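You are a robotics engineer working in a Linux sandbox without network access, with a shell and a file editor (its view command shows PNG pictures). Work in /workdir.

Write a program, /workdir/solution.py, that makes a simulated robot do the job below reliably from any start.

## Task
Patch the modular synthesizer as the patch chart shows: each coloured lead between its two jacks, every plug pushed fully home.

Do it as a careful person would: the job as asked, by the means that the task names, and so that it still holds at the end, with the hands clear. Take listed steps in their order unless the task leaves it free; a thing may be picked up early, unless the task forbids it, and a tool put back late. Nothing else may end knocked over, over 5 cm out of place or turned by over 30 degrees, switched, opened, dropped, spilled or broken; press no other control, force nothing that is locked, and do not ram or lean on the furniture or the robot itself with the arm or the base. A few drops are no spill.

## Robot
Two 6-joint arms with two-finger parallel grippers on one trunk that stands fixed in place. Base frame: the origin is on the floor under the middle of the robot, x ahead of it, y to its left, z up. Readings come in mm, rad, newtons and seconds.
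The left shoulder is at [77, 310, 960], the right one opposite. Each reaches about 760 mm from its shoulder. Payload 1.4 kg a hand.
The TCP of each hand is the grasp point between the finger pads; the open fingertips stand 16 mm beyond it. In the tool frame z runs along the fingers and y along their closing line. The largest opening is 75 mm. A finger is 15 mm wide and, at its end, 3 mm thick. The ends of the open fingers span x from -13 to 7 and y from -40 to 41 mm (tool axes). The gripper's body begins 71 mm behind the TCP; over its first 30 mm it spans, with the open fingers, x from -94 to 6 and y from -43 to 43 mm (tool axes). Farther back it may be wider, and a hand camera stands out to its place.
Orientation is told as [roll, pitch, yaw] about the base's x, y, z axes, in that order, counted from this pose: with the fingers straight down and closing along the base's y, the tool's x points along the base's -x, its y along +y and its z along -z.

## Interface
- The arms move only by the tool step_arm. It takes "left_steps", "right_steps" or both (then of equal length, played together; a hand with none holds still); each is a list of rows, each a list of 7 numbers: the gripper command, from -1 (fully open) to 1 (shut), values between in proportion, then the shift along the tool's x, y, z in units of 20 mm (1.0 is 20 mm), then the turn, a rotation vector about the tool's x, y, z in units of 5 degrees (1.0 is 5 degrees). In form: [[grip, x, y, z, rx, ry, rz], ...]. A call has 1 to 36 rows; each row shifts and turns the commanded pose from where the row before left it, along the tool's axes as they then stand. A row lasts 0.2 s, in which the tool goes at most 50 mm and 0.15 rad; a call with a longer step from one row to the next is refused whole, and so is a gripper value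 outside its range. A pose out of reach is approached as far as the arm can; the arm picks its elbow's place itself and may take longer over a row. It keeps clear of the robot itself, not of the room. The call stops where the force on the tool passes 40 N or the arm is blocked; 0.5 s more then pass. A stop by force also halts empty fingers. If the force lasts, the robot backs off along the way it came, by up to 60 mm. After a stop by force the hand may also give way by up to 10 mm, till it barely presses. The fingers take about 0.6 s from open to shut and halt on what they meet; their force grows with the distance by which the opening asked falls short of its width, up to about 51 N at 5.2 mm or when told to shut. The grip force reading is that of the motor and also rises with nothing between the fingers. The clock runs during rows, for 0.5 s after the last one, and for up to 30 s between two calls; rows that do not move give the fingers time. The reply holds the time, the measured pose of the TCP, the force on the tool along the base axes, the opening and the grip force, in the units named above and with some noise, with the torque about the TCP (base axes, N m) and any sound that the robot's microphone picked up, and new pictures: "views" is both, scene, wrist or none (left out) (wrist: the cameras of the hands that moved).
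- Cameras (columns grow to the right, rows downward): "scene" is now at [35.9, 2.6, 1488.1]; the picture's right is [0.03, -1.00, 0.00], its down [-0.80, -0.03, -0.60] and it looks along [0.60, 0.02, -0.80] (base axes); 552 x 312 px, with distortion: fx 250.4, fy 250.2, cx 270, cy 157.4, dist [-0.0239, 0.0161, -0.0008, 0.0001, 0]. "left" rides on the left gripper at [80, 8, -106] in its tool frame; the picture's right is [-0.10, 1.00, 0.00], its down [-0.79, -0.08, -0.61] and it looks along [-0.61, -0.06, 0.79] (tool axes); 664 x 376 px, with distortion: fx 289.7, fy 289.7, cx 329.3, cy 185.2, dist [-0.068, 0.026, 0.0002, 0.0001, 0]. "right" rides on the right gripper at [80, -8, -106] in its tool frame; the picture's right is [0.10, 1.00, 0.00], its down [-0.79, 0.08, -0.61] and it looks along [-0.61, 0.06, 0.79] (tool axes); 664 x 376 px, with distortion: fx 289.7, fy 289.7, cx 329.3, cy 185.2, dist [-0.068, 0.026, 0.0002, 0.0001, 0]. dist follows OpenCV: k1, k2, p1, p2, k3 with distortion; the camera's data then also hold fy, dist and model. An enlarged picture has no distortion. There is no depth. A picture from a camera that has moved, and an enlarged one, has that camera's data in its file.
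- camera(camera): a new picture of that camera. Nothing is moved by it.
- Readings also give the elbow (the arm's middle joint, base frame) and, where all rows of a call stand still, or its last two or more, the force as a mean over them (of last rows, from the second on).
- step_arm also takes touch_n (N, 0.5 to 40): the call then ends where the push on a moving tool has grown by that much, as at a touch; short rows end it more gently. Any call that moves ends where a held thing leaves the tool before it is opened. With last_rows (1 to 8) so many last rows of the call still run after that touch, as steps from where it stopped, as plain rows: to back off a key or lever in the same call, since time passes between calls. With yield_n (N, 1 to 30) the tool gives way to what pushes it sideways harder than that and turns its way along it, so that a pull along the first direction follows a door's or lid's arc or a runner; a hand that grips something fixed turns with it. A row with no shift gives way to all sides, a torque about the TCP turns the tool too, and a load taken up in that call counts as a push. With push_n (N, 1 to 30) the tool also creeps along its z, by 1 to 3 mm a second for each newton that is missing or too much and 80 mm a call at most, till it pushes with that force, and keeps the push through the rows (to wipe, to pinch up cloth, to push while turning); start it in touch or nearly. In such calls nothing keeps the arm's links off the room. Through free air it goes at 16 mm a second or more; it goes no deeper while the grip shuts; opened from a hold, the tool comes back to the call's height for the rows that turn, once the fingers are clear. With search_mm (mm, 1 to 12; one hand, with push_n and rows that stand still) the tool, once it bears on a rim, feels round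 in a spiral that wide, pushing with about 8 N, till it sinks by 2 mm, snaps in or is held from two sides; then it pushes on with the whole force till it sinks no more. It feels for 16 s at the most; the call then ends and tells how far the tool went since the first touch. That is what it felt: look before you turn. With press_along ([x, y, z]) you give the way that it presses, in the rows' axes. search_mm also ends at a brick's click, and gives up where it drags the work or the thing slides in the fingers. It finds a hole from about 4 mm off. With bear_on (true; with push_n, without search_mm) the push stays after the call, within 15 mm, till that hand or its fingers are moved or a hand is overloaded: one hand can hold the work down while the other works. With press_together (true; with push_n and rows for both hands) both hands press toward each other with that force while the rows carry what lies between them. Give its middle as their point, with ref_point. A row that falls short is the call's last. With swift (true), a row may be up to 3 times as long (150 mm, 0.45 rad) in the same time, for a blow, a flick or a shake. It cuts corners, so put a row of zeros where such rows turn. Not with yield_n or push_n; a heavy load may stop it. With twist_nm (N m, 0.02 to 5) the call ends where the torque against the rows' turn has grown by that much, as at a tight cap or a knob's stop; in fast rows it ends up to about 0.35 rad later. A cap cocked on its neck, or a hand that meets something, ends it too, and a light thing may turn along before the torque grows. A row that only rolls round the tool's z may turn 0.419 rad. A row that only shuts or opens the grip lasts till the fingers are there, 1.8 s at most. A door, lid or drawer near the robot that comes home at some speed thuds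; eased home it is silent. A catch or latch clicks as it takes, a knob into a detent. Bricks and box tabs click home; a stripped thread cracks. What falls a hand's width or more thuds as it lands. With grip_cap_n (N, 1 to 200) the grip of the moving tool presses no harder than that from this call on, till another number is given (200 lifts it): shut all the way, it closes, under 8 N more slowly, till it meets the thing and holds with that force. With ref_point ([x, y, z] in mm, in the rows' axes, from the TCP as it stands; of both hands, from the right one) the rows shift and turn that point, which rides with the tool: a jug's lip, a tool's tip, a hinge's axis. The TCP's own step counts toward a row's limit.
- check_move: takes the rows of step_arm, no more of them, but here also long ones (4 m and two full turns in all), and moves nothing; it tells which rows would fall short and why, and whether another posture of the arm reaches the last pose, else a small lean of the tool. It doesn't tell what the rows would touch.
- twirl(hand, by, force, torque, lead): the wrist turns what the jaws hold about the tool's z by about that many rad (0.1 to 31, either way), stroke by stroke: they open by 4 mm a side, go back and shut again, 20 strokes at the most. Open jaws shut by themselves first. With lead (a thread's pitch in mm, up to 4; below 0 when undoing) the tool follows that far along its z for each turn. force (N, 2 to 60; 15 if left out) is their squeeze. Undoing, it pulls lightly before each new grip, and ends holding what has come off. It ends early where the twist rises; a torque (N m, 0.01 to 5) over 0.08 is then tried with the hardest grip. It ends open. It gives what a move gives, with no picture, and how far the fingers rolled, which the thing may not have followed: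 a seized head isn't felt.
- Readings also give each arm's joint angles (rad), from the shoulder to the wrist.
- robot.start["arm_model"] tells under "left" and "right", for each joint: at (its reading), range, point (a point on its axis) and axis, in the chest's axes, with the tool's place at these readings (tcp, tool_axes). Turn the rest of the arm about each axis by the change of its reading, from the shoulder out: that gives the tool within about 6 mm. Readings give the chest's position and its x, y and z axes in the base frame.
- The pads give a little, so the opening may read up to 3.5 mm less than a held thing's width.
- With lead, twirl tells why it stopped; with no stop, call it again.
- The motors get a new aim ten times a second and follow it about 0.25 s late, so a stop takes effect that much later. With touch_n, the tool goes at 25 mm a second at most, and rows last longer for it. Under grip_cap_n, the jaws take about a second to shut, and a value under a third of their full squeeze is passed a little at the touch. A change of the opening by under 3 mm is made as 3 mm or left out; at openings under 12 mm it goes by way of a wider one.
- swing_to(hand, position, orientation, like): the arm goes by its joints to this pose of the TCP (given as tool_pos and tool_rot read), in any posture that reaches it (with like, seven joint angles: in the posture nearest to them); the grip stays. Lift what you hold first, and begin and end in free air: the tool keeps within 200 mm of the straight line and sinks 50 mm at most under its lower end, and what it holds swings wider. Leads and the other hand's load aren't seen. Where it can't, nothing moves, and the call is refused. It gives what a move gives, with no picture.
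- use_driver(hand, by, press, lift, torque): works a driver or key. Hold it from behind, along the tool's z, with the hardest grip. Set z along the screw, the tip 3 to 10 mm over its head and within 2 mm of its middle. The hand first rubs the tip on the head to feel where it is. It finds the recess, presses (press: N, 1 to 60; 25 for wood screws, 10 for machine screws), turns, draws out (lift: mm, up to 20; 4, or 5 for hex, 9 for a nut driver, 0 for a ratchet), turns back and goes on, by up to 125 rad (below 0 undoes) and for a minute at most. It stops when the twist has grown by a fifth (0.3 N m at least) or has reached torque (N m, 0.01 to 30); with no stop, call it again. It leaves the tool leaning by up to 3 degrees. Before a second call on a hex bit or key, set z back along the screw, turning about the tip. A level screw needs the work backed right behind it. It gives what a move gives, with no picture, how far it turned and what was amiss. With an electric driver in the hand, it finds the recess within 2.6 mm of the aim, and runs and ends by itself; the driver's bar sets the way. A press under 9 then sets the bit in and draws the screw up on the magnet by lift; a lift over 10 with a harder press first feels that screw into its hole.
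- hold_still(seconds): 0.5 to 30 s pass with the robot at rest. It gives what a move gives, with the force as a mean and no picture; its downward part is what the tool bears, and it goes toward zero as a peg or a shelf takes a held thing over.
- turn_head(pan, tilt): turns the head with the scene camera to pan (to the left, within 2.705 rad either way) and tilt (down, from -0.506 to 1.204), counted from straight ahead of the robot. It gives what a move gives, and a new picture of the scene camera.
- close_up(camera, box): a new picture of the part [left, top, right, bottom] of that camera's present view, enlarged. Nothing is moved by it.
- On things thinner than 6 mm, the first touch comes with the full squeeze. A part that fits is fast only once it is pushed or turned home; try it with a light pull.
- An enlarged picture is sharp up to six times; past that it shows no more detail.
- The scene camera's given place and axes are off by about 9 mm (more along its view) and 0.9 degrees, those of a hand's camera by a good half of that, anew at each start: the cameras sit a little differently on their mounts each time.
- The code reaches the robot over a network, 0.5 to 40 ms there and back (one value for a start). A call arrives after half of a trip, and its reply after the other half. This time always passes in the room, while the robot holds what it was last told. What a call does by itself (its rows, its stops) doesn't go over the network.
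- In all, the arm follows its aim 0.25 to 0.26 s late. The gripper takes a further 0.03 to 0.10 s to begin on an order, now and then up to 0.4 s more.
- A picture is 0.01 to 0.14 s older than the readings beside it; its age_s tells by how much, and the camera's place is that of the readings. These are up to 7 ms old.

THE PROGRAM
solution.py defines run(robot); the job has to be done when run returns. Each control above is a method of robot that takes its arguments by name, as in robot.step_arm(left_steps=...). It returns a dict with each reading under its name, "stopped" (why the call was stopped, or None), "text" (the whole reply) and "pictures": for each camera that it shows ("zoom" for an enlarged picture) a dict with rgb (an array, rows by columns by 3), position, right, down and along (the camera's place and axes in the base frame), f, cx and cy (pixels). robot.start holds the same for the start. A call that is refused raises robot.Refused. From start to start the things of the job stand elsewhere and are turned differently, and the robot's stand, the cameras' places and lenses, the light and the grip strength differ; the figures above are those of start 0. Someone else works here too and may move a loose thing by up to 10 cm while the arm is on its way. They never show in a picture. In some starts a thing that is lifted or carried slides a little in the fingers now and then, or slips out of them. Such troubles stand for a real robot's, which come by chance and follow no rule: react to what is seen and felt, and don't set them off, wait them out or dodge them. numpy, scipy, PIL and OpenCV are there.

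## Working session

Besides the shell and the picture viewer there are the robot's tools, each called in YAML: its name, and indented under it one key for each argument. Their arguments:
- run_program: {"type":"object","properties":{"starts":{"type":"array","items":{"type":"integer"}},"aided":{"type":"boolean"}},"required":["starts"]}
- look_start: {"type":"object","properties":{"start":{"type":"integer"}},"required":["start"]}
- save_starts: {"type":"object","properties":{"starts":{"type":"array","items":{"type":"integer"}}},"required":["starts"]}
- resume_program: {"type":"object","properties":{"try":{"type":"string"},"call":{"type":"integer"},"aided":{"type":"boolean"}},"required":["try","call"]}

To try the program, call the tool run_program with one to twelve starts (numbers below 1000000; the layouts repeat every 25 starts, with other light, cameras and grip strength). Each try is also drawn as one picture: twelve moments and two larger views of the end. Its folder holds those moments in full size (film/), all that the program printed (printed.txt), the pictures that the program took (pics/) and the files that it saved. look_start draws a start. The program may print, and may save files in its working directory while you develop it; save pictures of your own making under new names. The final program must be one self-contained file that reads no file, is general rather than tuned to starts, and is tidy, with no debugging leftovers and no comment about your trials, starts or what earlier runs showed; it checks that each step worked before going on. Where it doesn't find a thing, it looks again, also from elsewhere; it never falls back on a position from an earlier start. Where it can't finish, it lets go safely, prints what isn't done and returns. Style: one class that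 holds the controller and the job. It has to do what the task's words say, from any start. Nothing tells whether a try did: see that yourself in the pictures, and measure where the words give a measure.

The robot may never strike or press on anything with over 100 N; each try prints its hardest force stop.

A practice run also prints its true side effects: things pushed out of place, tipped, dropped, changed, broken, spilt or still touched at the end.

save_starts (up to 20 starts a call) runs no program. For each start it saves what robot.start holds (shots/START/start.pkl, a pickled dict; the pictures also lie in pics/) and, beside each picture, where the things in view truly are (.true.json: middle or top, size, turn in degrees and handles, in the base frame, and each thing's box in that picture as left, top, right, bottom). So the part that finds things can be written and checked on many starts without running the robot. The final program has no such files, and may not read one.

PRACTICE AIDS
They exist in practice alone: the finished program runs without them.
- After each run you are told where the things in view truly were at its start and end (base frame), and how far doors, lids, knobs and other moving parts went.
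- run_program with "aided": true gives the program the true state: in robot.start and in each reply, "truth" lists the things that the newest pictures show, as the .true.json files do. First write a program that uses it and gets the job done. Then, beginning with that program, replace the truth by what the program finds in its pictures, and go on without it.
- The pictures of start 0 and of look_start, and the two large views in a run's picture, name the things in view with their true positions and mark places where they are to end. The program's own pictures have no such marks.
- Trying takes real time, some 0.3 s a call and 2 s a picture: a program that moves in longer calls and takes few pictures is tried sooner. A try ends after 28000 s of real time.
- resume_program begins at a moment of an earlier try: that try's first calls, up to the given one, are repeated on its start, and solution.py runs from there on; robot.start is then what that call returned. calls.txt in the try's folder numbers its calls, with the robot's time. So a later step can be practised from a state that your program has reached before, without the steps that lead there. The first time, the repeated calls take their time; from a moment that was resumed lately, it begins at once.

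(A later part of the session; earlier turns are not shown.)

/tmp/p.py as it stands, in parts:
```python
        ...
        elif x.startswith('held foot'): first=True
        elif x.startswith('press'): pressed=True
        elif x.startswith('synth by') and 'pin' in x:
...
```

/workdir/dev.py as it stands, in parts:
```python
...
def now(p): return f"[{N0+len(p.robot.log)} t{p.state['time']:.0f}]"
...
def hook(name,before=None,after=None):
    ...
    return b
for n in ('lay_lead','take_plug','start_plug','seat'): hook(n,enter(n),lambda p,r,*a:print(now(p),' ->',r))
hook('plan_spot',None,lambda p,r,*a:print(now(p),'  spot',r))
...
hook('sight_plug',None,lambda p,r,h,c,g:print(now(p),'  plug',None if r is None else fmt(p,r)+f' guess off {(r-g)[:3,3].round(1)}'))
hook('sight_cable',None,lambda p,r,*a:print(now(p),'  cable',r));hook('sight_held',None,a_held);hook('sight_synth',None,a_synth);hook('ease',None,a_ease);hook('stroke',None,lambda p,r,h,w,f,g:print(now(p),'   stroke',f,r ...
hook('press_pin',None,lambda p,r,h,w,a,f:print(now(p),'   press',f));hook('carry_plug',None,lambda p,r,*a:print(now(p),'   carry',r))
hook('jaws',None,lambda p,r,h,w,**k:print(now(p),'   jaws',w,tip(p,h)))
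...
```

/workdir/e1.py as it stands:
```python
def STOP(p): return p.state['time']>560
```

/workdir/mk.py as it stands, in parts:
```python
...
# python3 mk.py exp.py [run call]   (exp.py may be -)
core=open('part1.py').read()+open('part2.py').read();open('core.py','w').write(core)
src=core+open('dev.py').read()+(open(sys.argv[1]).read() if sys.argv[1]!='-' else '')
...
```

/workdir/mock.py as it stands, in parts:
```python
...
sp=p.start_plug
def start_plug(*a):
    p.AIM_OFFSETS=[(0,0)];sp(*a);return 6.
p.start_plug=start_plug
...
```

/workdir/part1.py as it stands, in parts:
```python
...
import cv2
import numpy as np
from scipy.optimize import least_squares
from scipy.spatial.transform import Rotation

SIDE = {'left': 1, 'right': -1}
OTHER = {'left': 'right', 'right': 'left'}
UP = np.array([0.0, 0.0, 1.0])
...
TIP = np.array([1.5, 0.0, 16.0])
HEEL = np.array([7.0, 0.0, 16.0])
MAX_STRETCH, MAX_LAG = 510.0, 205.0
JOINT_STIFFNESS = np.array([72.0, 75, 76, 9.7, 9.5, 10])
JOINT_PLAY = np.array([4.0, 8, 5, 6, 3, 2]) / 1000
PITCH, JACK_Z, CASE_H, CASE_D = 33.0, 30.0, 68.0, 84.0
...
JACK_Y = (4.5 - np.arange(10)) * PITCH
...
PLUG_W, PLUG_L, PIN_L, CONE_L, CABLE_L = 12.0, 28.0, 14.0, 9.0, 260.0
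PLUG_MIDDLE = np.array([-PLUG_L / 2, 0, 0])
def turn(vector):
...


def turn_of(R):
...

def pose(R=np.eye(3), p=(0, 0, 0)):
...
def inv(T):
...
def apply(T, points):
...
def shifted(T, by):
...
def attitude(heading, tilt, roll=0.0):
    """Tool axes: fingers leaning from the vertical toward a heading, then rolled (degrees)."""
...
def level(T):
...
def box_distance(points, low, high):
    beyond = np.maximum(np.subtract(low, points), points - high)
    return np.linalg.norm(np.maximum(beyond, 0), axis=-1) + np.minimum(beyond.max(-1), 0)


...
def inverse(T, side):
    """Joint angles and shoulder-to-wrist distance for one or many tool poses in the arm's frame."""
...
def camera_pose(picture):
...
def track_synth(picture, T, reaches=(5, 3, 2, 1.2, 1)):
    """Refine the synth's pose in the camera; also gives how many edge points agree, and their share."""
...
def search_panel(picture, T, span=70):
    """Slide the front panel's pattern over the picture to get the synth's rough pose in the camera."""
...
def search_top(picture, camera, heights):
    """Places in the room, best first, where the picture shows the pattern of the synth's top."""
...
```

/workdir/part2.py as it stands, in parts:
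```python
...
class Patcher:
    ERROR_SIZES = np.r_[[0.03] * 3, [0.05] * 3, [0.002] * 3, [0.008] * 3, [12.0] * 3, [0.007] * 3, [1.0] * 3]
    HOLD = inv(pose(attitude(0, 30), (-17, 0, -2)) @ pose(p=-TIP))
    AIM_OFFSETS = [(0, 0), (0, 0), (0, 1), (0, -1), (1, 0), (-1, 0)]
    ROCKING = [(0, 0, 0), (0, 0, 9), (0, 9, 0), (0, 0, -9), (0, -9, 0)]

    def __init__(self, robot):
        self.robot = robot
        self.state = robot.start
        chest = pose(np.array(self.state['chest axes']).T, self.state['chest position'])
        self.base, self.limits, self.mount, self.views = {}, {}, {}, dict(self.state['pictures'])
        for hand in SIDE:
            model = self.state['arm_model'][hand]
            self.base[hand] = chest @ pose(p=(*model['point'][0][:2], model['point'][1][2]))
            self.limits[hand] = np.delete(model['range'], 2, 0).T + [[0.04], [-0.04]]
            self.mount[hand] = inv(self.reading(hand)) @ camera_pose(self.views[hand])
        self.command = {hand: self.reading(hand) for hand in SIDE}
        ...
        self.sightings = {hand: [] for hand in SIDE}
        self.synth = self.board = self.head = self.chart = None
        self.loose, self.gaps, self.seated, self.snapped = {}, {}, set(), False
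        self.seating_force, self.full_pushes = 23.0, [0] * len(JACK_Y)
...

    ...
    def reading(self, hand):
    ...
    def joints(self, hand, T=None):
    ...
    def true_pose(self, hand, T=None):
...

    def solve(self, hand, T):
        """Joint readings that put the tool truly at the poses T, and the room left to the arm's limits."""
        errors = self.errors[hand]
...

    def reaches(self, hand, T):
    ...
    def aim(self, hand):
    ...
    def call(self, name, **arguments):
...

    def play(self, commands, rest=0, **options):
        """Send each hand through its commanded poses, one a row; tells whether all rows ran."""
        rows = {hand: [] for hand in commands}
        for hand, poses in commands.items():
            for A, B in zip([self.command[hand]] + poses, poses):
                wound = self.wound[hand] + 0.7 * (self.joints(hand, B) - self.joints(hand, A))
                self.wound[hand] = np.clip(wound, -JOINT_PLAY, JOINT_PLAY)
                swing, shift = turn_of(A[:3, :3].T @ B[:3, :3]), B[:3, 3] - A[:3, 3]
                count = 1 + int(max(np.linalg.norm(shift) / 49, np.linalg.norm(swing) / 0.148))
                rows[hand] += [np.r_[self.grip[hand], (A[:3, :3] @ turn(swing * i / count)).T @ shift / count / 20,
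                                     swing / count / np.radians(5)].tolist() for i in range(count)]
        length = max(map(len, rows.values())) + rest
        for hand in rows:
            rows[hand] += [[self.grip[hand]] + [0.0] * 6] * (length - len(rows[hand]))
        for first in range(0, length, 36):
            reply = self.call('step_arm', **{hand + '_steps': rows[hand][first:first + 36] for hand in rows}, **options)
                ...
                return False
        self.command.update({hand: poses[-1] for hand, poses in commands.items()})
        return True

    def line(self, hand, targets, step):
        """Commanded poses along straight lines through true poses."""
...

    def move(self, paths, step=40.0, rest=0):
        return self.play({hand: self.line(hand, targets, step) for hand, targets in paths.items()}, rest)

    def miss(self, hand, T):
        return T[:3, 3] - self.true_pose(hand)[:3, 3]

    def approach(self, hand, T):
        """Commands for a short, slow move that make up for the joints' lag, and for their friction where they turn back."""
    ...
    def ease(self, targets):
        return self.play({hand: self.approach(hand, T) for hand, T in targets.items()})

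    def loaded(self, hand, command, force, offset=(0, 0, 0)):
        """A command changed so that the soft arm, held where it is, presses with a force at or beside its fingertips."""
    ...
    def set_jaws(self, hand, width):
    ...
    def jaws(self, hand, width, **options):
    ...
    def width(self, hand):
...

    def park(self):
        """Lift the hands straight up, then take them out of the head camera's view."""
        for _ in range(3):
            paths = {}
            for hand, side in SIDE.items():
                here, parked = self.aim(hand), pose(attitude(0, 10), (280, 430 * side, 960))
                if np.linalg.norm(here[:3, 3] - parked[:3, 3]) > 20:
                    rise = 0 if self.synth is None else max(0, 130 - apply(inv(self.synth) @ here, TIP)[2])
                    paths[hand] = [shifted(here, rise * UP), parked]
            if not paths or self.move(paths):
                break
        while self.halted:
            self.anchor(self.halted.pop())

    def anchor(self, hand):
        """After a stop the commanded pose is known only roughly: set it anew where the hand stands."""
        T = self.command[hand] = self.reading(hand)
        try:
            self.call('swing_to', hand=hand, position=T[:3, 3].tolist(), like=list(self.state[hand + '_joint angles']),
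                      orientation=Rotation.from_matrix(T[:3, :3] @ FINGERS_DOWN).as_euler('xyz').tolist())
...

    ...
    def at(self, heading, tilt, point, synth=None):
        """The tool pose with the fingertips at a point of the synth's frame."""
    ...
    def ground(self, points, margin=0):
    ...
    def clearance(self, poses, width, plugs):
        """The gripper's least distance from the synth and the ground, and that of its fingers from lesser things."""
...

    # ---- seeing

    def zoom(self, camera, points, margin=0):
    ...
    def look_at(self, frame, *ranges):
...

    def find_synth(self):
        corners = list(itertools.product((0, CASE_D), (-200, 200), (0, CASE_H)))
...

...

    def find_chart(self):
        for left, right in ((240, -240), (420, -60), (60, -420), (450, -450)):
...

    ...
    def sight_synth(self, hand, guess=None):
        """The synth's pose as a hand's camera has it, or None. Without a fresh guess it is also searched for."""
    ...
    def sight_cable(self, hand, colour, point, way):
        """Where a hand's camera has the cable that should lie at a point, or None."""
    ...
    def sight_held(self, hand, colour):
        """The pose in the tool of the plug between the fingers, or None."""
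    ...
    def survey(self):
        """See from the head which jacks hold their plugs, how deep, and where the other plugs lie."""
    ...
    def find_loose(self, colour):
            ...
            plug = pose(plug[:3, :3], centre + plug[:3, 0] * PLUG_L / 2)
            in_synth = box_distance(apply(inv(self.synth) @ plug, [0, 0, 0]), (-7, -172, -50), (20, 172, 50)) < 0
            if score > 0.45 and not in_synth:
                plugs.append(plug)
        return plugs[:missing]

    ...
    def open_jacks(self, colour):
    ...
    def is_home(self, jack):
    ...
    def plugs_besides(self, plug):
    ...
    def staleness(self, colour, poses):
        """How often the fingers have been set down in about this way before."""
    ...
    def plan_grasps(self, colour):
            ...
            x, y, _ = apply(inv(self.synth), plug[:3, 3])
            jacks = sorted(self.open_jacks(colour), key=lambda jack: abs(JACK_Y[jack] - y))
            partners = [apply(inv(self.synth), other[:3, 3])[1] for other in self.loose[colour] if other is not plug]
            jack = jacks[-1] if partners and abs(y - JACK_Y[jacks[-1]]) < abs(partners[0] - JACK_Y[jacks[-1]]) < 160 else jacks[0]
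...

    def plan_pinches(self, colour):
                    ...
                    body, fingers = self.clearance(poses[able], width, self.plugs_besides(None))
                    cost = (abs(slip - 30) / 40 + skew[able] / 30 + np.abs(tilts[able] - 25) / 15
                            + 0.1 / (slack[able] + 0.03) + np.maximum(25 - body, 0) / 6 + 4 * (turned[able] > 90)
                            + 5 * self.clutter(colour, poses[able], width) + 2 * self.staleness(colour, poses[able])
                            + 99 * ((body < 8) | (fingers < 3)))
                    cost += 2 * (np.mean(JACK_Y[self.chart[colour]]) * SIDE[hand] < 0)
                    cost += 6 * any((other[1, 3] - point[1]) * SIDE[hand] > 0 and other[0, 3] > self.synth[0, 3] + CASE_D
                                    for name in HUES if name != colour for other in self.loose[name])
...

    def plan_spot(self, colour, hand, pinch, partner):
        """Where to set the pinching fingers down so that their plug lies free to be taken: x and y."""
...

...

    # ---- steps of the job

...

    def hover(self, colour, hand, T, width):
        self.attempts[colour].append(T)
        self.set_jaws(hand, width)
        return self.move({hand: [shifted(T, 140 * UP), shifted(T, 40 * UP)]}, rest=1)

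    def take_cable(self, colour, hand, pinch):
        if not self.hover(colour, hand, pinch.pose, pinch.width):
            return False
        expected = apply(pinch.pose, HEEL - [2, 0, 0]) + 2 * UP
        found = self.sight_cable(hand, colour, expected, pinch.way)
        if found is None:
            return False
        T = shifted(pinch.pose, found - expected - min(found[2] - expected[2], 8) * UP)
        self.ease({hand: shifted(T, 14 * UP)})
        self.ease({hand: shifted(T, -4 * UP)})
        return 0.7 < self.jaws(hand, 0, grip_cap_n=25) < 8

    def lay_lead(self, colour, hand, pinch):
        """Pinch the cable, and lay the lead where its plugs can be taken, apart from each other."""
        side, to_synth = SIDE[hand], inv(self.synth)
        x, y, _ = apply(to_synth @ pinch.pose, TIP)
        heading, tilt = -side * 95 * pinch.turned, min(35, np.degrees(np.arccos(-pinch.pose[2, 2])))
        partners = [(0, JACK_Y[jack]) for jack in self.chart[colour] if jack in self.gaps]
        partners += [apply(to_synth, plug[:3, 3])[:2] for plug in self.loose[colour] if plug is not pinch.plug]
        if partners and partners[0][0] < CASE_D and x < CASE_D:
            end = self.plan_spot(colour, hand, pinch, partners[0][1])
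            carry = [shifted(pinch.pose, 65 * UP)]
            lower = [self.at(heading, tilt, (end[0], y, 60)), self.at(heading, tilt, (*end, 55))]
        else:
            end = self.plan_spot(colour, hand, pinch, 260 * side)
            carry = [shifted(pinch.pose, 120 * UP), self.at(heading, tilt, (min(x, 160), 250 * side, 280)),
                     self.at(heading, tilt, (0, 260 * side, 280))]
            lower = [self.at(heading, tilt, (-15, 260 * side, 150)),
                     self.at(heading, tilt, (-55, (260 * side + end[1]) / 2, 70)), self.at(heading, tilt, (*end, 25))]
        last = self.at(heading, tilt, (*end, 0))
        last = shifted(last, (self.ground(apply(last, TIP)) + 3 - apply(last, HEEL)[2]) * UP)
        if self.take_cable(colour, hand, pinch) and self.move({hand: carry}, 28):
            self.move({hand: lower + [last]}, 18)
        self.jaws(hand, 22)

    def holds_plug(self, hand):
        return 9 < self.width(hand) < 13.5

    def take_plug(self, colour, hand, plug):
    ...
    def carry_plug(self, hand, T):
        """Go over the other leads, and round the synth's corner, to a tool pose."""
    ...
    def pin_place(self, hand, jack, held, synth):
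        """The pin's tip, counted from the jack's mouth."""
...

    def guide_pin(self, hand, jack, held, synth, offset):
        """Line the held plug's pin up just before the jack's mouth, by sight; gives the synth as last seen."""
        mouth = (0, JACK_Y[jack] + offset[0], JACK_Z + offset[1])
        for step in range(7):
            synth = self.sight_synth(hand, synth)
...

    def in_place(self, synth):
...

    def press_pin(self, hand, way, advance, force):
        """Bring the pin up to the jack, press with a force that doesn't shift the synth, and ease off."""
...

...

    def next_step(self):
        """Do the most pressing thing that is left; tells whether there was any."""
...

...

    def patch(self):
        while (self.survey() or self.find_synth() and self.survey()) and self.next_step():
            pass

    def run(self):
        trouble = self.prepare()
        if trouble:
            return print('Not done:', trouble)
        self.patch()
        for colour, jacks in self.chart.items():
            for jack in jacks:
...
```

```bash
cd /workdir && python3 - <<'E'
s=open('part2.py').read()
def rep(a,b):
    global s
    assert s.count(a)==1,(s.count(a),a)
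    s=s.replace(a,b)
def between(a,b,new):
    global s
    i=s.index(a);j=s.index(b,i)
    s=s[:i]+new+s[j:]
rep("""    AIM_OFFSETS = [(0, 0), (0, 0), (0, 1), (0, -1), (1, 0), (-1, 0)]
""","""    HEAD_POSES = [(0, 0.92), (0.3, 0.95), (-0.3, 0.95), (0, 0.8)]
""")
rep("self.synth = self.board = self.head = self.chart = None","self.synth = self.board = self.head = self.chart = None\n        self.head_error = np.eye(4)")
rep("""    def solve(self, hand, T):
""","""    def stretch(self, hand, T):
        return inverse(inv(shifted(self.base[hand], self.errors[hand][12:15])) @ T, SIDE[hand])[1]

    def solve(self, hand, T):
""")
between("    def play(self","        for first in range(0, length, 36)",'''    def play(self, commands, rest=0, **options):
        """Send the hands together through their commanded poses, one a row; tells whether all rows ran."""
        rows, here = {hand: [] for hand in commands}, dict(self.command)
        for i in range(max(map(len, commands.values())) + rest):
            steps = {}
            for hand, poses in commands.items():
                A, B = here[hand], poses[min(i, len(poses) - 1)]
                wound = self.wound[hand] + 0.7 * (self.joints(hand, B) - self.joints(hand, A))
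                self.wound[hand], here[hand] = np.clip(wound, -JOINT_PLAY, JOINT_PLAY), B
                steps[hand] = A[:3, :3], turn_of(A[:3, :3].T @ B[:3, :3]), B[:3, 3] - A[:3, 3]
            count = 1 + int(max(max(norm(shift) / 49, norm(swing) / 0.148) for _, swing, shift in steps.values()))
            for hand, (R, swing, shift) in steps.items():
                rows[hand] += [np.r_[self.grip[hand], (R @ turn(swing * k / count)).T @ shift / count / 20,
                                     swing / count / np.radians(5)].tolist() for k in range(count)]
''')
rep("for first in range(0, length, 36)","for first in range(0, max(map(len, rows.values())), 36)")
rep("        self.command.update({hand: poses[-1] for hand, poses in commands.items()})\n","        self.command = here\n")
between("    def move(self","    def miss(",'''    def settling(self, targets):
        """Rows of rest after a move: an arm that is nearly straight sways for a while."""
        return int(np.clip(max(self.stretch(hand, T) - 465 for hand, T in targets.items()) / 5, 0, 6))

    def move(self, paths, step=40.0, rest=0):
        rest += self.settling({hand: targets[-1] for hand, targets in paths.items()})
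        return self.play({hand: self.line(hand, targets, step) for hand, targets in paths.items()}, rest)

    def above(self, hand, T, height):
        """A pose over another one; a high one is drawn in toward the shoulder if it would stretch the arm."""
        T = shifted(T, height * UP)
        inward = (self.base[hand][:3, 3] - T[:3, 3]) * [1, 1, 0]
        return shifted(T, np.clip(self.stretch(hand, T) - 480, 0, max(height - 50, 0)) * inward / norm(inward))

''')
rep("return self.play({hand: self.approach(hand, T) for hand, T in targets.items()})","return self.play({hand: self.approach(hand, T) for hand, T in targets.items()}, self.settling(targets) // 2)")
rep("paths[hand] = [shifted(here, rise * UP), parked]","paths[hand] = [self.above(hand, here, rise), parked]")
between("    def find_synth(self","    def find_chart(",'''    def turn_head(self, pan, tilt):
        view = self.call('turn_head', pan=pan, tilt=tilt)['pictures']['scene']
        self.head = camera_pose(view) @ self.head_error
        return view

    def look_at_synth(self, synth):
        return self.look_at(synth, (-50, CASE_D), (-190, 190), (0, CASE_H))

    def find_synth(self):
        """Find the synth for the first time, and learn from it how the head's camera is tilted."""
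        for head_pose in self.HEAD_POSES:
            view = self.turn_head(*head_pose)
            for guess in search_top(view, self.head, (710, 750, 790))[:6:2]:
                picture = self.look_at(guess, (0, CASE_D), (-200, 200), (0, CASE_H))
                T, count, _ = track_synth(picture, search_panel(picture, inv(self.head) @ guess, 40))
                if count > 170:
                    self.synth = self.board = level(self.head @ T)
                    self.head_error = inv(self.head) @ self.synth @ inv(T)
                    self.head = self.synth @ inv(T)
                    return True
        return False

    def synth_guesses(self):
        yield self.synth
        yield from search_top(self.call('camera', camera='scene')['pictures']['scene'], self.head, [self.board[2, 3]])[:4]

    def follow_synth(self):
        """Bring the synth's place up to date; gives the head's picture of it and its pose there, or None."""
        for guess in self.synth_guesses():
            picture = self.look_at(guess, (-50, CASE_D), (-190, 190), (0, CASE_H))
            T, count, share = track_synth(picture, inv(self.head) @ guess, (8, 5, 3, 2, 1.2, 1))
            if count > 150 and share > 0.75:
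                self.synth = level(self.head @ T)
                self.synth[2, 3] = self.board[2, 3]
                return picture, T
        return None

''')
rep('''    def look_at_synth(self, synth):
        return self.look_at(synth, (-50, CASE_D), (-190, 190), (0, CASE_H))

''','')
rep("""            in_synth = box_distance(apply(inv(self.synth) @ plug, [0, 0, 0]), (-7, -172, -50), (20, 172, 50)) < 0
            if score > 0.45 and not in_synth:
""","""            ends = apply(inv(self.synth) @ plug, [(0, 0, 0), PLUG_MIDDLE])
            if score > 0.45 and box_distance(ends, (-5, -172, -50), (CASE_D, 172, 50)).min() > 0:
""")
rep("""            jacks = sorted(self.open_jacks(colour), key=lambda jack: abs(JACK_Y[jack] - y))
""","""            jacks = sorted((jack for jack in self.open_jacks(colour) if hand in self.plan_seating(jack, 6)),
                           key=lambda jack: abs(JACK_Y[jack] - y))
            if not jacks:
                continue
""")
between("                    cost = (abs(slip - 30)","                    cost += 2 * (np.mean",'''                    cost = (abs(slip - 30) / 40 + skew[able] / 30 + np.abs(tilts[able] - 25) / 15
                            + 0.1 / (slack[able] + 0.03) + np.maximum(self.stretch(hand, poses[able]) - 470, 0) / 15
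                            + np.maximum(25 - body, 0) / 6 + 4 * (turned[able] > 90)
                            + 5 * self.clutter(colour, poses[able], width) + 2 * self.staleness(colour, poses[able])
                            + 99 * ((body < 8) | (fingers < 3) | self.out_of_sight(hand, poses[able], point)))
''')
rep('''    # ---- seeing
''','''    def out_of_sight(self, hand, poses, point):
        """Whether the synth hides a point from a hand's camera while the hand hovers over these poses."""
        eyes = (poses @ self.mount[hand])[:, :3, 3] + HOVER * UP
        sight = apply(inv(self.synth), point + (eyes - point) * np.linspace(0.1, 1, 10)[:, None, None])
        return box_distance(sight, (0, -177, -50), (CASE_D, 177, 80)).min(0) < 8

    # ---- seeing
''')
between("    def plan_spot(self","    # ---- steps of the job",'''    def partner(self, colour, plug):
        """Where a lead's other plug is, in the synth's frame; None if it wasn't seen."""
        places = [(0, JACK_Y[jack], JACK_Z) for jack in self.chart[colour] if jack in self.gaps]
        places += [apply(inv(self.synth), other[:3, 3]) for other in self.loose[colour] if other is not plug]
        return places[0] if places else None

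    def plan_spot(self, colour, hand, plug, lead, near):
        """Where to set down fingers that have a plug some way ahead of them, so that it lies free: x and y."""
        x, ys = max(-38 - lead, -128), np.arange(-330, 331, 10.0)
        spots = np.array([self.synth @ pose(p=(x + lead, y, 0)) for y in ys])
        spots[:, 2, 3] = self.ground(spots[:, :3, 3]) + PLUG_W / 2
        grasps, apart = spots @ inv(self.HOLD), np.abs(ys - near)
        fingers = self.clearance(grasps, 44, self.plugs_besides(plug))[1]
        clutter = np.max([self.clutter(colour, spots @ pose(p=(along, 0, 0)) @ inv(self.HOLD), 44)
                          for along in (-24, -12, 0, 12)], 0)
        unfit = ((apart < 55) | (fingers < 0) | (self.solve(hand, grasps)[1] < 0.1)
                 | (self.ground(spots[:, :3, 3], 22) != self.ground(spots[:, :3, 3], -22))
                 | ((x + lead > -25) & (np.abs(ys) < 215)))
        cost = (np.abs(ys[:, None] - JACK_Y[self.open_jacks(colour)]).min(1) / 100 + np.maximum(apart - 110, 0) / 30
                + 5 * clutter + self.staleness(colour, grasps) + 9 * unfit)
        return x, ys[cost.argmin()]

    def plan_seating(self, jack, gap, synth=None):
        """For each hand that can push a plug home while the other holds the synth down: both tool poses."""
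        plans = {}
        for hand, side in SIDE.items():
            push = self.at(0, 55, (-gap - 13, JACK_Y[jack], JACK_Z - 1), synth)
            holds = [self.at(heading * side, 45, (27, JACK_Y[jack] - side * apart, CASE_H + 2), synth)
                     for heading, apart in ((78, 74), (68, 85), (60, 100), (55, 130))
                     if abs(JACK_Y[jack] - side * apart) < 168]
            hold = min(holds, key=lambda T: max(self.stretch(OTHER[hand], T), 470), default=None)
            if holds and self.solve(OTHER[hand], hold)[1] > 0.1 and self.reaches(hand, push):
                plans[hand] = push, hold
        return plans

''')
between("    def hover(self","    def holds_plug(",'''    def hover(self, colour, hand, T, width):
        self.attempts[colour].append(T)
        self.set_jaws(hand, width)
        return self.move({hand: [self.above(hand, T, HOVER + height) for height in (100, 65, 35, 12, 0)]}, rest=1)

    def take_cable(self, colour, hand, pinch):
        if not self.hover(colour, hand, pinch.pose, pinch.width):
            return False
        expected = apply(pinch.pose, HEEL - [2, 0, 0]) + 2 * UP
        found = self.sight_cable(hand, colour, expected, pinch.way)
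        if found is None:
            return False
        T = shifted(pinch.pose, found - expected - min(found[2] - expected[2], 8) * UP)
        if not (self.ease({hand: shifted(T, 14 * UP)}) and self.ease({hand: shifted(T, -4 * UP)})):
            return False
        return self.miss(hand, T)[2] > -12 and 0.7 < self.jaws(hand, 0, grip_cap_n=25) < 6

    def lay_lead(self, colour, hand, pinch):
        """Pinch the cable, and lay the lead where its plugs can be taken, apart from each other."""
        side, partner = SIDE[hand], self.partner(colour, pinch.plug)
        x, y, _ = apply(inv(self.synth) @ pinch.pose, TIP)
        heading, tilt = -side * 95 * pinch.turned, min(35, np.degrees(np.arccos(-pinch.pose[2, 2])))
        if partner is not None and partner[0] < CASE_D and x < CASE_D:
            end = self.plan_spot(colour, hand, pinch.plug, pinch.lead, partner[1])
            carry = [shifted(pinch.pose, 65 * UP)]
            lower = [self.at(heading, tilt, (end[0], y, 60)), self.at(heading, tilt, (*end, 55))]
        else:
            end = self.plan_spot(colour, hand, pinch.plug, pinch.lead, 280 * side)
            carry = [self.above(hand, pinch.pose, height) for height in (45, 120)]
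            carry += [self.at(heading, tilt, (min(x, 140), 250 * side, 280)), self.at(heading, tilt, (0, 260 * side, 280))]
            lower = [self.at(heading, tilt, (-15, 260 * side, 150)),
                     self.at(heading, tilt, (-55, (260 * side + end[1]) / 2, 70)), self.at(heading, tilt, (*end, 25))]
        last = self.at(heading, tilt, (*end, 0))
        last = shifted(last, (self.ground(apply(last, TIP)) + 3 - apply(last, HEEL)[2]) * UP)
        if self.take_cable(colour, hand, pinch) and self.move({hand: carry}, 28):
            self.move({hand: lower + [last]}, 18)
        self.jaws(hand, 22)

''')
between("    def guide_pin(self","        for step in range(7):",'''    def guide_pin(self, hand, jack, held, synth, offset):
        """Line the held plug's pin up just before the jack's mouth, by sight; gives the synth as last seen."""
        mouth = (0, JACK_Y[jack] + offset[0], JACK_Z + offset[1])
''')
between("    def press_pin(self","    def next_step(",'''    def hold_synth(self, hand, hold):
        """Set a hand's shut fingertips down on the synth's top."""
        if norm(self.miss(hand, hold)[:2]) < 7:
            return True
        self.set_jaws(hand, 0)
        return (self.move({hand: [self.above(hand, hold, height) for height in (70, 35, 20)]}, rest=1)
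                and self.ease({hand: shifted(hold, 8 * UP)}) and self.ease({hand: shifted(hold, -3 * UP)}))

    def stroke(self, hand, lead_in, way, force, travel):
        """Press the gripped plug along its pin, rock it and ease off, with the other hand's weight on the synth."""
        other, down = OTHER[hand], -(UP + 0.1 * way)
        top = shifted(self.reading(other), -3 * UP)
        weight = 24 * min(1, MAX_LAG / norm((self.loaded(other, top, 24 * down) - top)[:3, 3]))
        ramp = [(part, (0, 0, 0)) for part in np.arange(1, 6) / 6]
        parts = ramp + [(1, offset) for offset in self.ROCKING] + ramp[::-1] + [(0, (0, 0, 0))]
        pushes = [self.loaded(hand, shifted(lead_in[-1], min(i / 5, 1) * travel * way), part * force * way, offset)
                  for i, (part, offset) in enumerate(parts)]
        shares = [0.1] * len(lead_in) + [min(1, 0.1 + 1.2 * part) for part, _ in parts]
        return self.play({hand: lead_in + pushes, other: [self.loaded(other, top, share * weight * down) for share in shares]})

    def start_plug(self, colour, hand, jack):
        """Press the held plug's pin into its jack till it sticks there; gives the gap left, or None."""
        synth, offset = self.sight_synth(hand), np.array([0.2, -0.8])
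        plans = {} if synth is None or not self.in_place(synth) else self.plan_seating(jack, 6, level(synth))
        if hand not in plans or not self.hold_synth(OTHER[hand], plans[hand][1]):
            return None
        for _ in range(6):
            held = self.sight_held(hand, colour)
            if held is None or norm(turn_of((inv(self.HOLD) @ held)[:3, :3])) > 0.28:
                return None
            synth = self.guide_pin(hand, jack, held, synth, offset)
            if synth is None:
                return None
            way, pin = level(synth)[:3, 0], self.pin_place(hand, jack, held, synth)
            for force in (13, 16, 19):
                touch = self.approach(hand, shifted(self.true_pose(hand), max(1 - pin[0], 0) * way))
                self.stroke(hand, touch, way, force, 0)
                seen = self.sight_synth(hand, synth)
                synth = synth if seen is None else seen
                pin = self.pin_place(hand, jack, held, synth)
                entered = pin[0] > 5 or (pin[0] > 2 and norm(pin[1:]) < 1.5)
                if pin[0] > 6.5 or not entered:
                    break
            if entered:
                self.move({hand: [self.true_pose(hand)]})
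                return max(PIN_L - pin[0], 0)
            offset = np.clip(offset - 0.4 * pin[1:], -2, 2)
            self.ease({hand: shifted(self.true_pose(hand), -8 * way)})
        return None

    def put_down(self, colour, hand, plug):
        """Lay the held plug on a free spot."""
        partner, lead = self.partner(colour, plug), -apply(inv(self.HOLD), TIP)[0]
        x, y = self.plan_spot(colour, hand, plug, lead, 280 * SIDE[hand] if partner is None else partner[1])
        spot = self.at(0, 30, (x, y, 0))
        self.carry_plug(hand, shifted(spot, (self.ground(apply(spot, TIP)) + 7 - apply(spot, TIP)[2]) * UP))

    def plug_in(self, colour, hand, plug, jack):
        """Take a lying plug to its jack and seat it; one that won't enter is laid down again."""
        self.snapped, gap = False, None
        if self.take_plug(colour, hand, plug):
            if self.carry_plug(hand, self.at(0, 30, (-PIN_L - 33, JACK_Y[jack], JACK_Z - 2))):
                gap = self.start_plug(colour, hand, jack)
            if gap is None and self.width(hand) > 2:
                self.park([OTHER[hand]])
                self.put_down(colour, hand, plug)
        self.jaws(hand, 24)
        if gap is not None and self.snapped:
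            self.seated.add(jack)
        elif gap is not None and hand in self.plan_seating(jack, gap):
            self.seat(hand, jack, gap)

    def seat(self, hand, jack, gap):
        """Grip a started plug from behind, and push it home in ever firmer strokes."""
        other, push = OTHER[hand], self.plan_seating(jack, gap)[hand][0]
        self.set_jaws(hand, 24)
        first = shifted(self.aim(hand), 45 * UP) if norm(self.miss(hand, push)) < 50 else shifted(push, 110 * UP)
        synth = self.sight_synth(hand) if self.move({hand: [first, shifted(push, 40 * UP)]}, rest=1) else None
        plans = {} if synth is None or not self.in_place(synth) else self.plan_seating(jack, gap, level(synth))
        if hand not in plans or not self.hold_synth(other, plans[hand][1]):
            return
        push, way = plans[hand][0], level(synth)[:3, 0]
        self.ease({hand: shifted(push, 14 * UP)})
        self.ease({hand: push})
        self.snapped = False
        self.jaws(hand, 0, grip_cap_n=200)
        if self.holds_plug(hand):
            start = {each: self.true_pose(each) for each in SIDE}
            for force in np.arange(self.seating_force, 36, 3):
                travel = max(gap - 2 + self.miss(hand, start[hand]) @ way, 0)
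                ran = self.stroke(hand, [self.reading(hand)], way, force, travel)
                if self.snapped:
                    self.seating_force = np.clip(force - 3, 23, 29)
                    self.seated.add(jack)
                if (self.snapped or not ran or norm(self.miss(other, start[other])) > 12
                        or norm(self.miss(hand, start[hand])) > gap + 6):
                    break
            else:
                self.full_pushes[jack] += 1
        self.jaws(hand, 24)

''')
rep('''    def park(self):
        """Lift the hands straight up, then take them out of the head camera's view."""
        for _ in range(3):
            paths = {}
            for hand, side in SIDE.items():
                here, parked = self.aim(hand), pose(attitude(0, 10), (280, 430 * side, 960))
''','''    def park(self, hands=tuple(SIDE)):
        """Lift the hands straight up, then take them out of the head camera's view."""
        for _ in range(3):
            paths = {}
            for hand in hands:
                here, parked = self.aim(hand), pose(attitude(0, 10), (280, 430 * SIDE[hand], 960))
''')
rep('''        while self.halted:
            self.anchor(self.halted.pop())
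''','''        for hand in self.halted.intersection(hands):
            self.anchor(hand)
''')
rep('''        T = self.command[hand] = self.reading(hand)
        try:''','''        T = self.command[hand] = self.reading(hand)
        self.halted.remove(hand)
        try:''')
between("    def patch(self","    def run(self",'''    def patch(self):
        """Work till nothing more can be planned; if the job isn't done then, look from another side."""
        for head_pose in self.HEAD_POSES[1:] + self.HEAD_POSES[:1]:
            while self.survey() and self.next_step():
                pass
            if all(self.is_home(jack) for jacks in self.chart.values() for jack in jacks):
                return
            self.turn_head(*head_pose)

''')
s=s.replace('np.linalg.norm','norm')
open('part2.py','w').write(s)
s=open('part1.py').read()
s=s.replace('np.linalg.norm','norm').replace("import numpy as np\n","import numpy as np\nfrom numpy.linalg import norm\n").replace("MAX_STRETCH, MAX_LAG = 510.0, 205.0","MAX_STRETCH, MAX_LAG, HOVER = 510.0, 200.0, 40.0")
open('part1.py','w').write(s)
s=open('dev.py').read()
rep("hook('stroke',None,lambda p,r,h,w,f,g:","hook('stroke',None,lambda p,r,h,l,w,f,g:")
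rep("hook('press_pin',None,lambda p,r,h,w,a,f:print(now(p),'   press',f));","")
rep("('lay_lead','take_plug','start_plug','seat')","('lay_lead','take_plug','start_plug','seat','put_down')")
open('dev.py','w').write(s)
s=open('mock.py').read()
rep("p.AIM_OFFSETS=[(0,0)];sp(*a);return 6.","p.pin_place=lambda *a:np.array([7.,0,0]);return sp(*a)")
open('mock.py','w').write(s)
E
sed -i "s/x.startswith('press'): pressed=True/x.startswith('stroke'): pressed=True/" /tmp/p.py
python3 mk.py e1.py; ls runs | grep 007; for s in 21 0 6; do python3 mock.py 007_start$s 2>&1 | grep -v "ease\|synth by\|held\|  plug\|jaws\|stroke\|->\|carry\|cable" | cut -c1-170; done
```

```text
007_start1
007_start10
007_start15
007_start21
007_start23
007_start6
[6 t13] ARMS True {'red': [0, 5], 'yellow': [1, 2], 'green': [4, 7], 'blue': [6, 8]} [ 454.69 -107.75  765.09] [array([0., 0., 0., 0., 0., 0.]), array([0., 0., 0., 0., 0.
[7 t16] LAY_LEAD green right [213.0, -157.0, -2.0, 30.0, 42.0] 42 67.0 False
[7 t16]   spot (-105.0, np.float64(-170.0))
[15 t34] TAKE_PLUG green right [-19.0, -250.0, 9.0, 7.0, 180.0]
[20 t42] START_PLUG green right 7
!!!!! in synth left -4.889087296525865
!!!!! in synth left -26.250213407069545
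!!!!! in synth left -19.7226405366694
!!!!! in synth left -14.575516888593818
!!!!! in synth left -17.126480901297086
!!!!! in synth left -15.720256707735473
!!!!! in synth left -7.496741497899805
!!!!! in synth left -7.496741497899805
!!!!! in synth left -7.496741497899805
!!!!! in synth left -7.496741497899805
!!!!! in synth left -7.496741497899805
!!!!! in synth left -7.496741497899805
!!!!! in synth left -7.496741497899805
!!!!! in synth left -15.720256707735473
!!!!! in synth left -17.126480901297157
!!!!! in synth left -14.575516888593867
!!!!! in synth left -19.72264053666939
!!!!! in synth left -26.250213407069552
!!!!! in synth right -6.167028877566651
!!!!! in synth right -9.846448479196141
!!!!! in synth right -9.846448479196141
!!!!! in synth right -6.167028877566652
[32 t57] SEAT right 7 7.0
!!!!! in synth left -4.889087296525979
!!!!! in synth left -26.25021340706968
!!!!! in synth left -19.722640536668923
!!!!! in synth left -14.575516888593455
!!!!! in synth left -17.12648090129686
!!!!! in synth left -15.720256707735246
!!!!! in synth left -7.496741497899549
!!!!! in synth left -7.496741497899549
!!!!! in synth left -7.496741497899549
!!!!! in synth left -7.496741497899549
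!!!!! in synth left -7.496741497899549
!!!!! in synth left -7.496741497899549
!!!!! in synth left -7.496741497899549
!!!!! in synth left -15.720256707735274
!!!!! in synth left -17.126480901296873
!!!!! in synth left -14.575516888593448
!!!!! in synth left -19.72264053666892
!!!!! in synth left -26.250213407069694
!!!!! in synth right -3.559536011997004
!!!!! in synth right -0.40633073724339397
!!!!! in synth right -0.23375121124969667
!!!!! in synth right -8.580322798837582
    > 40 heard: snap
    > 42 heard: snap
[42 t73] TAKE_PLUG green right [-59.0, -300.0, 9.0, -16.0, 180.0]
[47 t82] START_PLUG green right 4
!!!!! in synth left -4.889087296525879
!!!!! in synth left -23.804690595832042
!!!!! in synth left -17.66117432249935
!!!!! in synth left -9.539328231361367
!!!!! in synth left -12.05200136203213
!!!!! in synth left -7.800369219999354
!!!!! in synth left -4.054300874588009
!!!!! in synth left -4.054300874588009
!!!!! in synth left -4.054300874588009
!!!!! in synth left -4.054300874588009
!!!!! in synth left -4.054300874588009
!!!!! in synth left -4.054300874588009
!!!!! in synth left -4.054300874588009
!!!!! in synth left -7.800369219999354
!!!!! in synth left -12.052001362032115
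!!!!! in synth left -9.539328231361374
!!!!! in synth left -17.661174322499352
!!!!! in synth left -23.804690595832042
!!!!! in synth right -2.9656334053125555
!!!!! in synth right -10.58677786911953
!!!!! in synth right -6.866926082794151
!!!!! in synth right -6.8669260827941585
!!!!! in synth right -10.58677786911953
!!!!! in synth right -2.965633405312559
[59 t97] SEAT right 4 7.0
!!!!! in synth left -4.8890872965258865
!!!!! in synth left -23.80469059583215
!!!!! in synth left -17.661174322499686
!!!!! in synth left -9.539328231361615
!!!!! in synth left -12.052001362032243
!!!!! in synth left -7.800369219999496
!!!!! in synth left -4.054300874588023
!!!!! in synth left -4.054300874588023
!!!!! in synth left -4.054300874588023
!!!!! in synth left -4.054300874588023
!!!!! in synth left -4.054300874588023
!!!!! in synth left -4.054300874588023
!!!!! in synth left -4.054300874588023
!!!!! in synth left -7.800369219999496
!!!!! in synth left -12.052001362032229
!!!!! in synth left -9.539328231361615
!!!!! in synth left -17.661174322499686
!!!!! in synth left -23.804690595832156
!!!!! in synth right -1.0186067602014433
!!!!! in synth right -7.854042762112897
!!!!! in synth right -7.680372546531508
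!!!!! in synth right -6.075084136473315
    > 67 heard: snap
    > 69 heard: snap
[69 t112] LAY_LEAD yellow left [201.0, 156.0, -1.0, -36.0, 48.0] 42 77.0 False
[69 t112]   spot (-115.0, np.float64(170.0))
[77 t132] TAKE_PLUG yellow left [-19.0, 250.0, 9.0, 7.0, 180.0]
[82 t140] START_PLUG yellow left 1
!!!!! in synth right -4.889087296525766
!!!!! in synth left -7.6947805409830785
!!!!! in synth left -14.023532055544838
!!!!! in synth left -8.667415782653322
!!!!! in synth left -0.9269064460548435
!!!!! in synth left -8.667415782653322
!!!!! in synth left -14.023532055544841
!!!!! in synth left -7.694780540983075
!!!!! in synth right -21.27291294725844
!!!!! in synth right -15.828595224782006
!!!!! in synth right -9.905212944750971
!!!!! in synth right -5.162162925184639
!!!!! in synth right -6.012329859796239
!!!!! in synth right -3.4546833993588706
!!!!! in synth right -3.4546833993588706
!!!!! in synth right -3.4546833993588706
!!!!! in synth right -3.4546833993588706
!!!!! in synth right -3.4546833993588706
!!!!! in synth right -3.4546833993588706
!!!!! in synth right -3.4546833993588706
!!!!! in synth right -6.012329859796225
!!!!! in synth right -5.162162925184653
!!!!! in synth right -9.905212944750957
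!!!!! in synth right -15.828595224782
!!!!! in synth right -21.272912947258448
[94 t155] SEAT left 1 7.0
!!!!! in synth right -4.889087296525901
!!!!! in synth left -0.2082948650176668
!!!!! in synth left -12.172093309318626
!!!!! in synth left -13.810472931688494
!!!!! in synth left -5.263411987359323
!!!!! in synth right -21.27291294725846
!!!!! in synth right -15.828595224782134
!!!!! in synth right -9.905212944750858
!!!!! in synth right -5.162162925184454
!!!!! in synth right -6.012329859796026
!!!!! in synth right -3.4546833993587427
!!!!! in synth right -3.4546833993587427
!!!!! in synth right -3.4546833993587427
!!!!! in synth right -3.4546833993587427
!!!!! in synth right -3.4546833993587427
!!!!! in synth right -3.4546833993587427
!!!!! in synth right -3.4546833993587427
!!!!! in synth right -6.012329859796026
!!!!! in synth right -5.162162925184461
!!!!! in synth right -9.905212944750836
!!!!! in synth right -15.828595224782127
!!!!! in synth right -21.27291294725846
    > 102 heard: snap
    > 104 heard: snap
[104 t170] TAKE_PLUG yellow left [-59.0, 300.0, 9.0, -16.0, 180.0]
[109 t179] START_PLUG yellow left 2
!!!!! in synth right -4.889087296525915
!!!!! in synth left -9.907357571661294
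!!!!! in synth left -16.251032506380533
!!!!! in synth left -10.504593312106138
!!!!! in synth left -0.8855131353603838
!!!!! in synth left -3.143083964858846
!!!!! in synth left -1.1055005396073625
!!!!! in synth left -0.6617266204956138
!!!!! in synth left -10.504593312106138
!!!!! in synth left -16.251032506380536
!!!!! in synth left -9.907357571661295
!!!!! in synth right -20.436453950097864
!!!!! in synth right -15.900056443884974
!!!!! in synth right -7.58031958249704
!!!!! in synth right -7.241266049288221
!!!!! in synth right -1.6975198333706771
!!!!! in synth right -6.462949660943281
!!!!! in synth right -6.462949660943281
!!!!! in synth right -6.462949660943281
!!!!! in synth right -6.462949660943281
!!!!! in synth right -6.462949660943281
!!!!! in synth right -6.462949660943281
!!!!! in synth right -6.462949660943281
!!!!! in synth right -1.697519833370663
!!!!! in synth right -7.241266049288285
!!!!! in synth right -7.580319582497047
!!!!! in synth right -15.900056443884978
!!!!! in synth right -20.436453950097864
[121 t193] SEAT left 2 7.0
!!!!! in synth right -4.889087296526029
!!!!! in synth left -0.5135095073004265
!!!!! in synth left -13.034889907666859
!!!!! in synth left -0.39973950771198474
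!!!!! in synth left -0.26432017761671034
!!!!! in synth left -15.027184089664622
!!!!! in synth left -5.562266780578611
!!!!! in synth right -20.436453950098098
!!!!! in synth right -15.900056443884836
!!!!! in synth right -7.580319582497005
!!!!! in synth right -7.241266049288363
!!!!! in synth right -1.6975198333707056
!!!!! in synth right -6.4629496609434085
!!!!! in synth right -6.4629496609434085
!!!!! in synth right -6.4629496609434085
!!!!! in synth right -6.4629496609434085
!!!!! in synth right -6.4629496609434085
!!!!! in synth right -6.4629496609434085
!!!!! in synth right -6.4629496609434085
!!!!! in synth right -1.6975198333707056
!!!!! in synth right -7.241266049288363
!!!!! in synth right -7.580319582497005
!!!!! in synth right -15.900056443884836
!!!!! in synth right -20.436453950098098
    > 129 heard: snap
    > 131 heard: snap
[131 t209] LAY_LEAD blue right [202.0, -66.0, -1.0, 54.0, 48.0] 54 77.0 False
[131 t209]   spot (-115.0, np.float64(-170.0))
[139 t228] TAKE_PLUG blue right [-19.0, -250.0, 9.0, 7.0, 180.0]
[144 t236] START_PLUG blue right 8
!!!!! in synth left -4.889087296526029
!!!!! in synth left -26.361973781487364
!!!!! in synth left -18.490267760043892
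!!!!! in synth left -10.559766831744177
!!!!! in synth left -14.047705235714062
!!!!! in synth left -13.740608725250667
!!!!! in synth left -5.864708963180803
!!!!! in synth left -5.864708963180803
!!!!! in synth left -5.864708963180803
!!!!! in synth left -5.864708963180803
!!!!! in synth left -5.864708963180803
!!!!! in synth left -5.864708963180803
!!!!! in synth left -5.864708963180803
!!!!! in synth left -13.740608725250638
!!!!! in synth left -14.047705235714119
!!!!! in synth left -10.559766831744241
!!!!! in synth left -18.490267760043892
!!!!! in synth left -26.361973781487364
!!!!! in synth right -7.170471566582975
!!!!! in synth right -8.64762441234327
!!!!! in synth right -8.64762441234327
!!!!! in synth right -7.170471566582975
[156 t251] SEAT right 8 7.0
!!!!! in synth left -4.889087296526043
!!!!! in synth left -26.361973781487265
!!!!! in synth left -18.490267760043928
!!!!! in synth left -10.55976683174449
!!!!! in synth left -14.047705235714375
!!!!! in synth left -13.74060872525105
!!!!! in synth left -5.864708963181158
!!!!! in synth left -5.864708963181158
!!!!! in synth left -5.864708963181158
!!!!! in synth left -5.864708963181158
!!!!! in synth left -5.864708963181158
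!!!!! in synth left -5.864708963181158
!!!!! in synth left -5.864708963181158
!!!!! in synth left -13.74060872525105
!!!!! in synth left -14.047705235714389
!!!!! in synth left -10.559766831744497
!!!!! in synth left -18.49026776004392
!!!!! in synth left -26.361973781487265
!!!!! in synth right -4.44373384011822
!!!!! in synth right -9.446219458781684
    > 164 heard: snap
    > 166 heard: snap
[166 t267] TAKE_PLUG blue right [-59.0, -300.0, 9.0, -16.0, 180.0]
[171 t275] START_PLUG blue right 6
!!!!! in synth left -4.889087296525695
!!!!! in synth left -25.896607523367166
!!!!! in synth left -18.03713442617157
!!!!! in synth left -11.853664146414324
!!!!! in synth left -13.956663102233207
!!!!! in synth left -12.258451394177612
!!!!! in synth left -3.535061304811123
!!!!! in synth left -3.535061304811123
!!!!! in synth left -3.535061304811123
!!!!! in synth left -3.535061304811123
!!!!! in synth left -3.535061304811123
!!!!! in synth left -3.535061304811123
!!!!! in synth left -3.535061304811123
!!!!! in synth left -12.258451394177612
!!!!! in synth left -13.956663102233207
!!!!! in synth left -11.853664146414324
!!!!! in synth left -18.03713442617163
!!!!! in synth left -25.896607523367166
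!!!!! in synth right -5.096670295878546
!!!!! in synth right -12.230428713493627
!!!!! in synth right -0.27346362690954606
!!!!! in synth right -0.27346362690954606
!!!!! in synth right -12.23042871349363
!!!!! in synth right -5.0966702958785515
[183 t290] SEAT right 6 7.0
!!!!! in synth left -4.889087296525801
!!!!! in synth left -25.896607523367507
!!!!! in synth left -18.037134426172017
!!!!! in synth left -11.85366414641478
!!!!! in synth left -13.95666310223369
!!!!! in synth left -12.25845139417818
!!!!! in synth left -3.5350613048118475
!!!!! in synth left -3.5350613048118475
!!!!! in synth left -3.5350613048118475
!!!!! in synth left -3.5350613048118475
!!!!! in synth left -3.5350613048118475
!!!!! in synth left -3.5350613048118475
!!!!! in synth left -3.5350613048118475
!!!!! in synth left -12.25845139417818
!!!!! in synth left -13.95666310223369
!!!!! in synth left -11.85366414641478
!!!!! in synth left -18.037134426172074
!!!!! in synth left -25.896607523367507
!!!!! in synth right -2.6015767459094583
!!!!! in synth right -2.934081010189246
!!!!! in synth right -2.755150813246985
!!!!! in synth right -7.639059472402536
    > 191 heard: snap
    > 193 heard: snap
[193 t306] LAY_LEAD red right [202.0, 24.0, -1.0, 60.0, 48.0] 54 77.0 False
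[193 t306]   spot (-115.0, np.float64(-170.0))
[201 t327] TAKE_PLUG red right [-19.0, -250.0, 9.0, 7.0, 180.0]
[206 t336] START_PLUG red right 5
!!!!! in synth left -4.889087296525901
!!!!! in synth left -24.87455992404793
!!!!! in synth left -17.67134432143753
!!!!! in synth left -11.2456388781902
!!!!! in synth left -13.544416409352962
!!!!! in synth left -9.737453326944262
!!!!! in synth left -3.335953725849663
!!!!! in synth left -3.335953725849663
!!!!! in synth left -3.335953725849663
!!!!! in synth left -3.335953725849663
!!!!! in synth left -3.335953725849663
!!!!! in synth left -3.335953725849663
!!!!! in synth left -3.335953725849663
!!!!! in synth left -9.737453326944276
!!!!! in synth left -13.544416409352962
!!!!! in synth left -11.245638878190206
!!!!! in synth left -17.671344321437534
!!!!! in synth left -24.87455992404793
!!!!! in synth right -4.096135109394636
!!!!! in synth right -11.654740672680013
!!!!! in synth right -4.032804307145511
!!!!! in synth right -4.032804307145511
!!!!! in synth right -11.654740672680013
!!!!! in synth right -4.096135109394634
[218 t351] SEAT right 5 7.0
!!!!! in synth left -4.889087296525773
!!!!! in synth left -24.874559924047688
!!!!! in synth left -17.67134432143774
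!!!!! in synth left -11.245638878190285
!!!!! in synth left -13.544416409353147
!!!!! in synth left -9.737453326944177
!!!!! in synth left -3.33595372584972
!!!!! in synth left -3.33595372584972
!!!!! in synth left -3.33595372584972
!!!!! in synth left -3.33595372584972
!!!!! in synth left -3.33595372584972
!!!!! in synth left -3.33595372584972
!!!!! in synth left -3.33595372584972
!!!!! in synth left -9.737453326944191
!!!!! in synth left -13.544416409353147
!!!!! in synth left -11.245638878190285
!!!!! in synth left -17.671344321437743
!!!!! in synth left -24.87455992404768
!!!!! in synth right -1.7197016396767175
!!!!! in synth right -5.470768634551078
!!!!! in synth right -5.29159009186418
!!!!! in synth right -6.76937022251283
    > 226 heard: snap
    > 228 heard: snap
Traceback (most recent call last):
  File "/workdir/mock.py", line 57, in <module>
    p.patch();print(p.gaps,p.seated,p.state['time'],len(r.log))
    ~~~~~~~^^
  File "<string>", line 1300, in patch
  File "<string>", line 770, in turn_head
< truncated lines 380-426 >
...0049611634941
!!!!! in synth right -7.400049611634941
!!!!! in synth right -7.400049611634941
!!!!! in synth right -7.400049611634941
!!!!! in synth right -7.400049611634941
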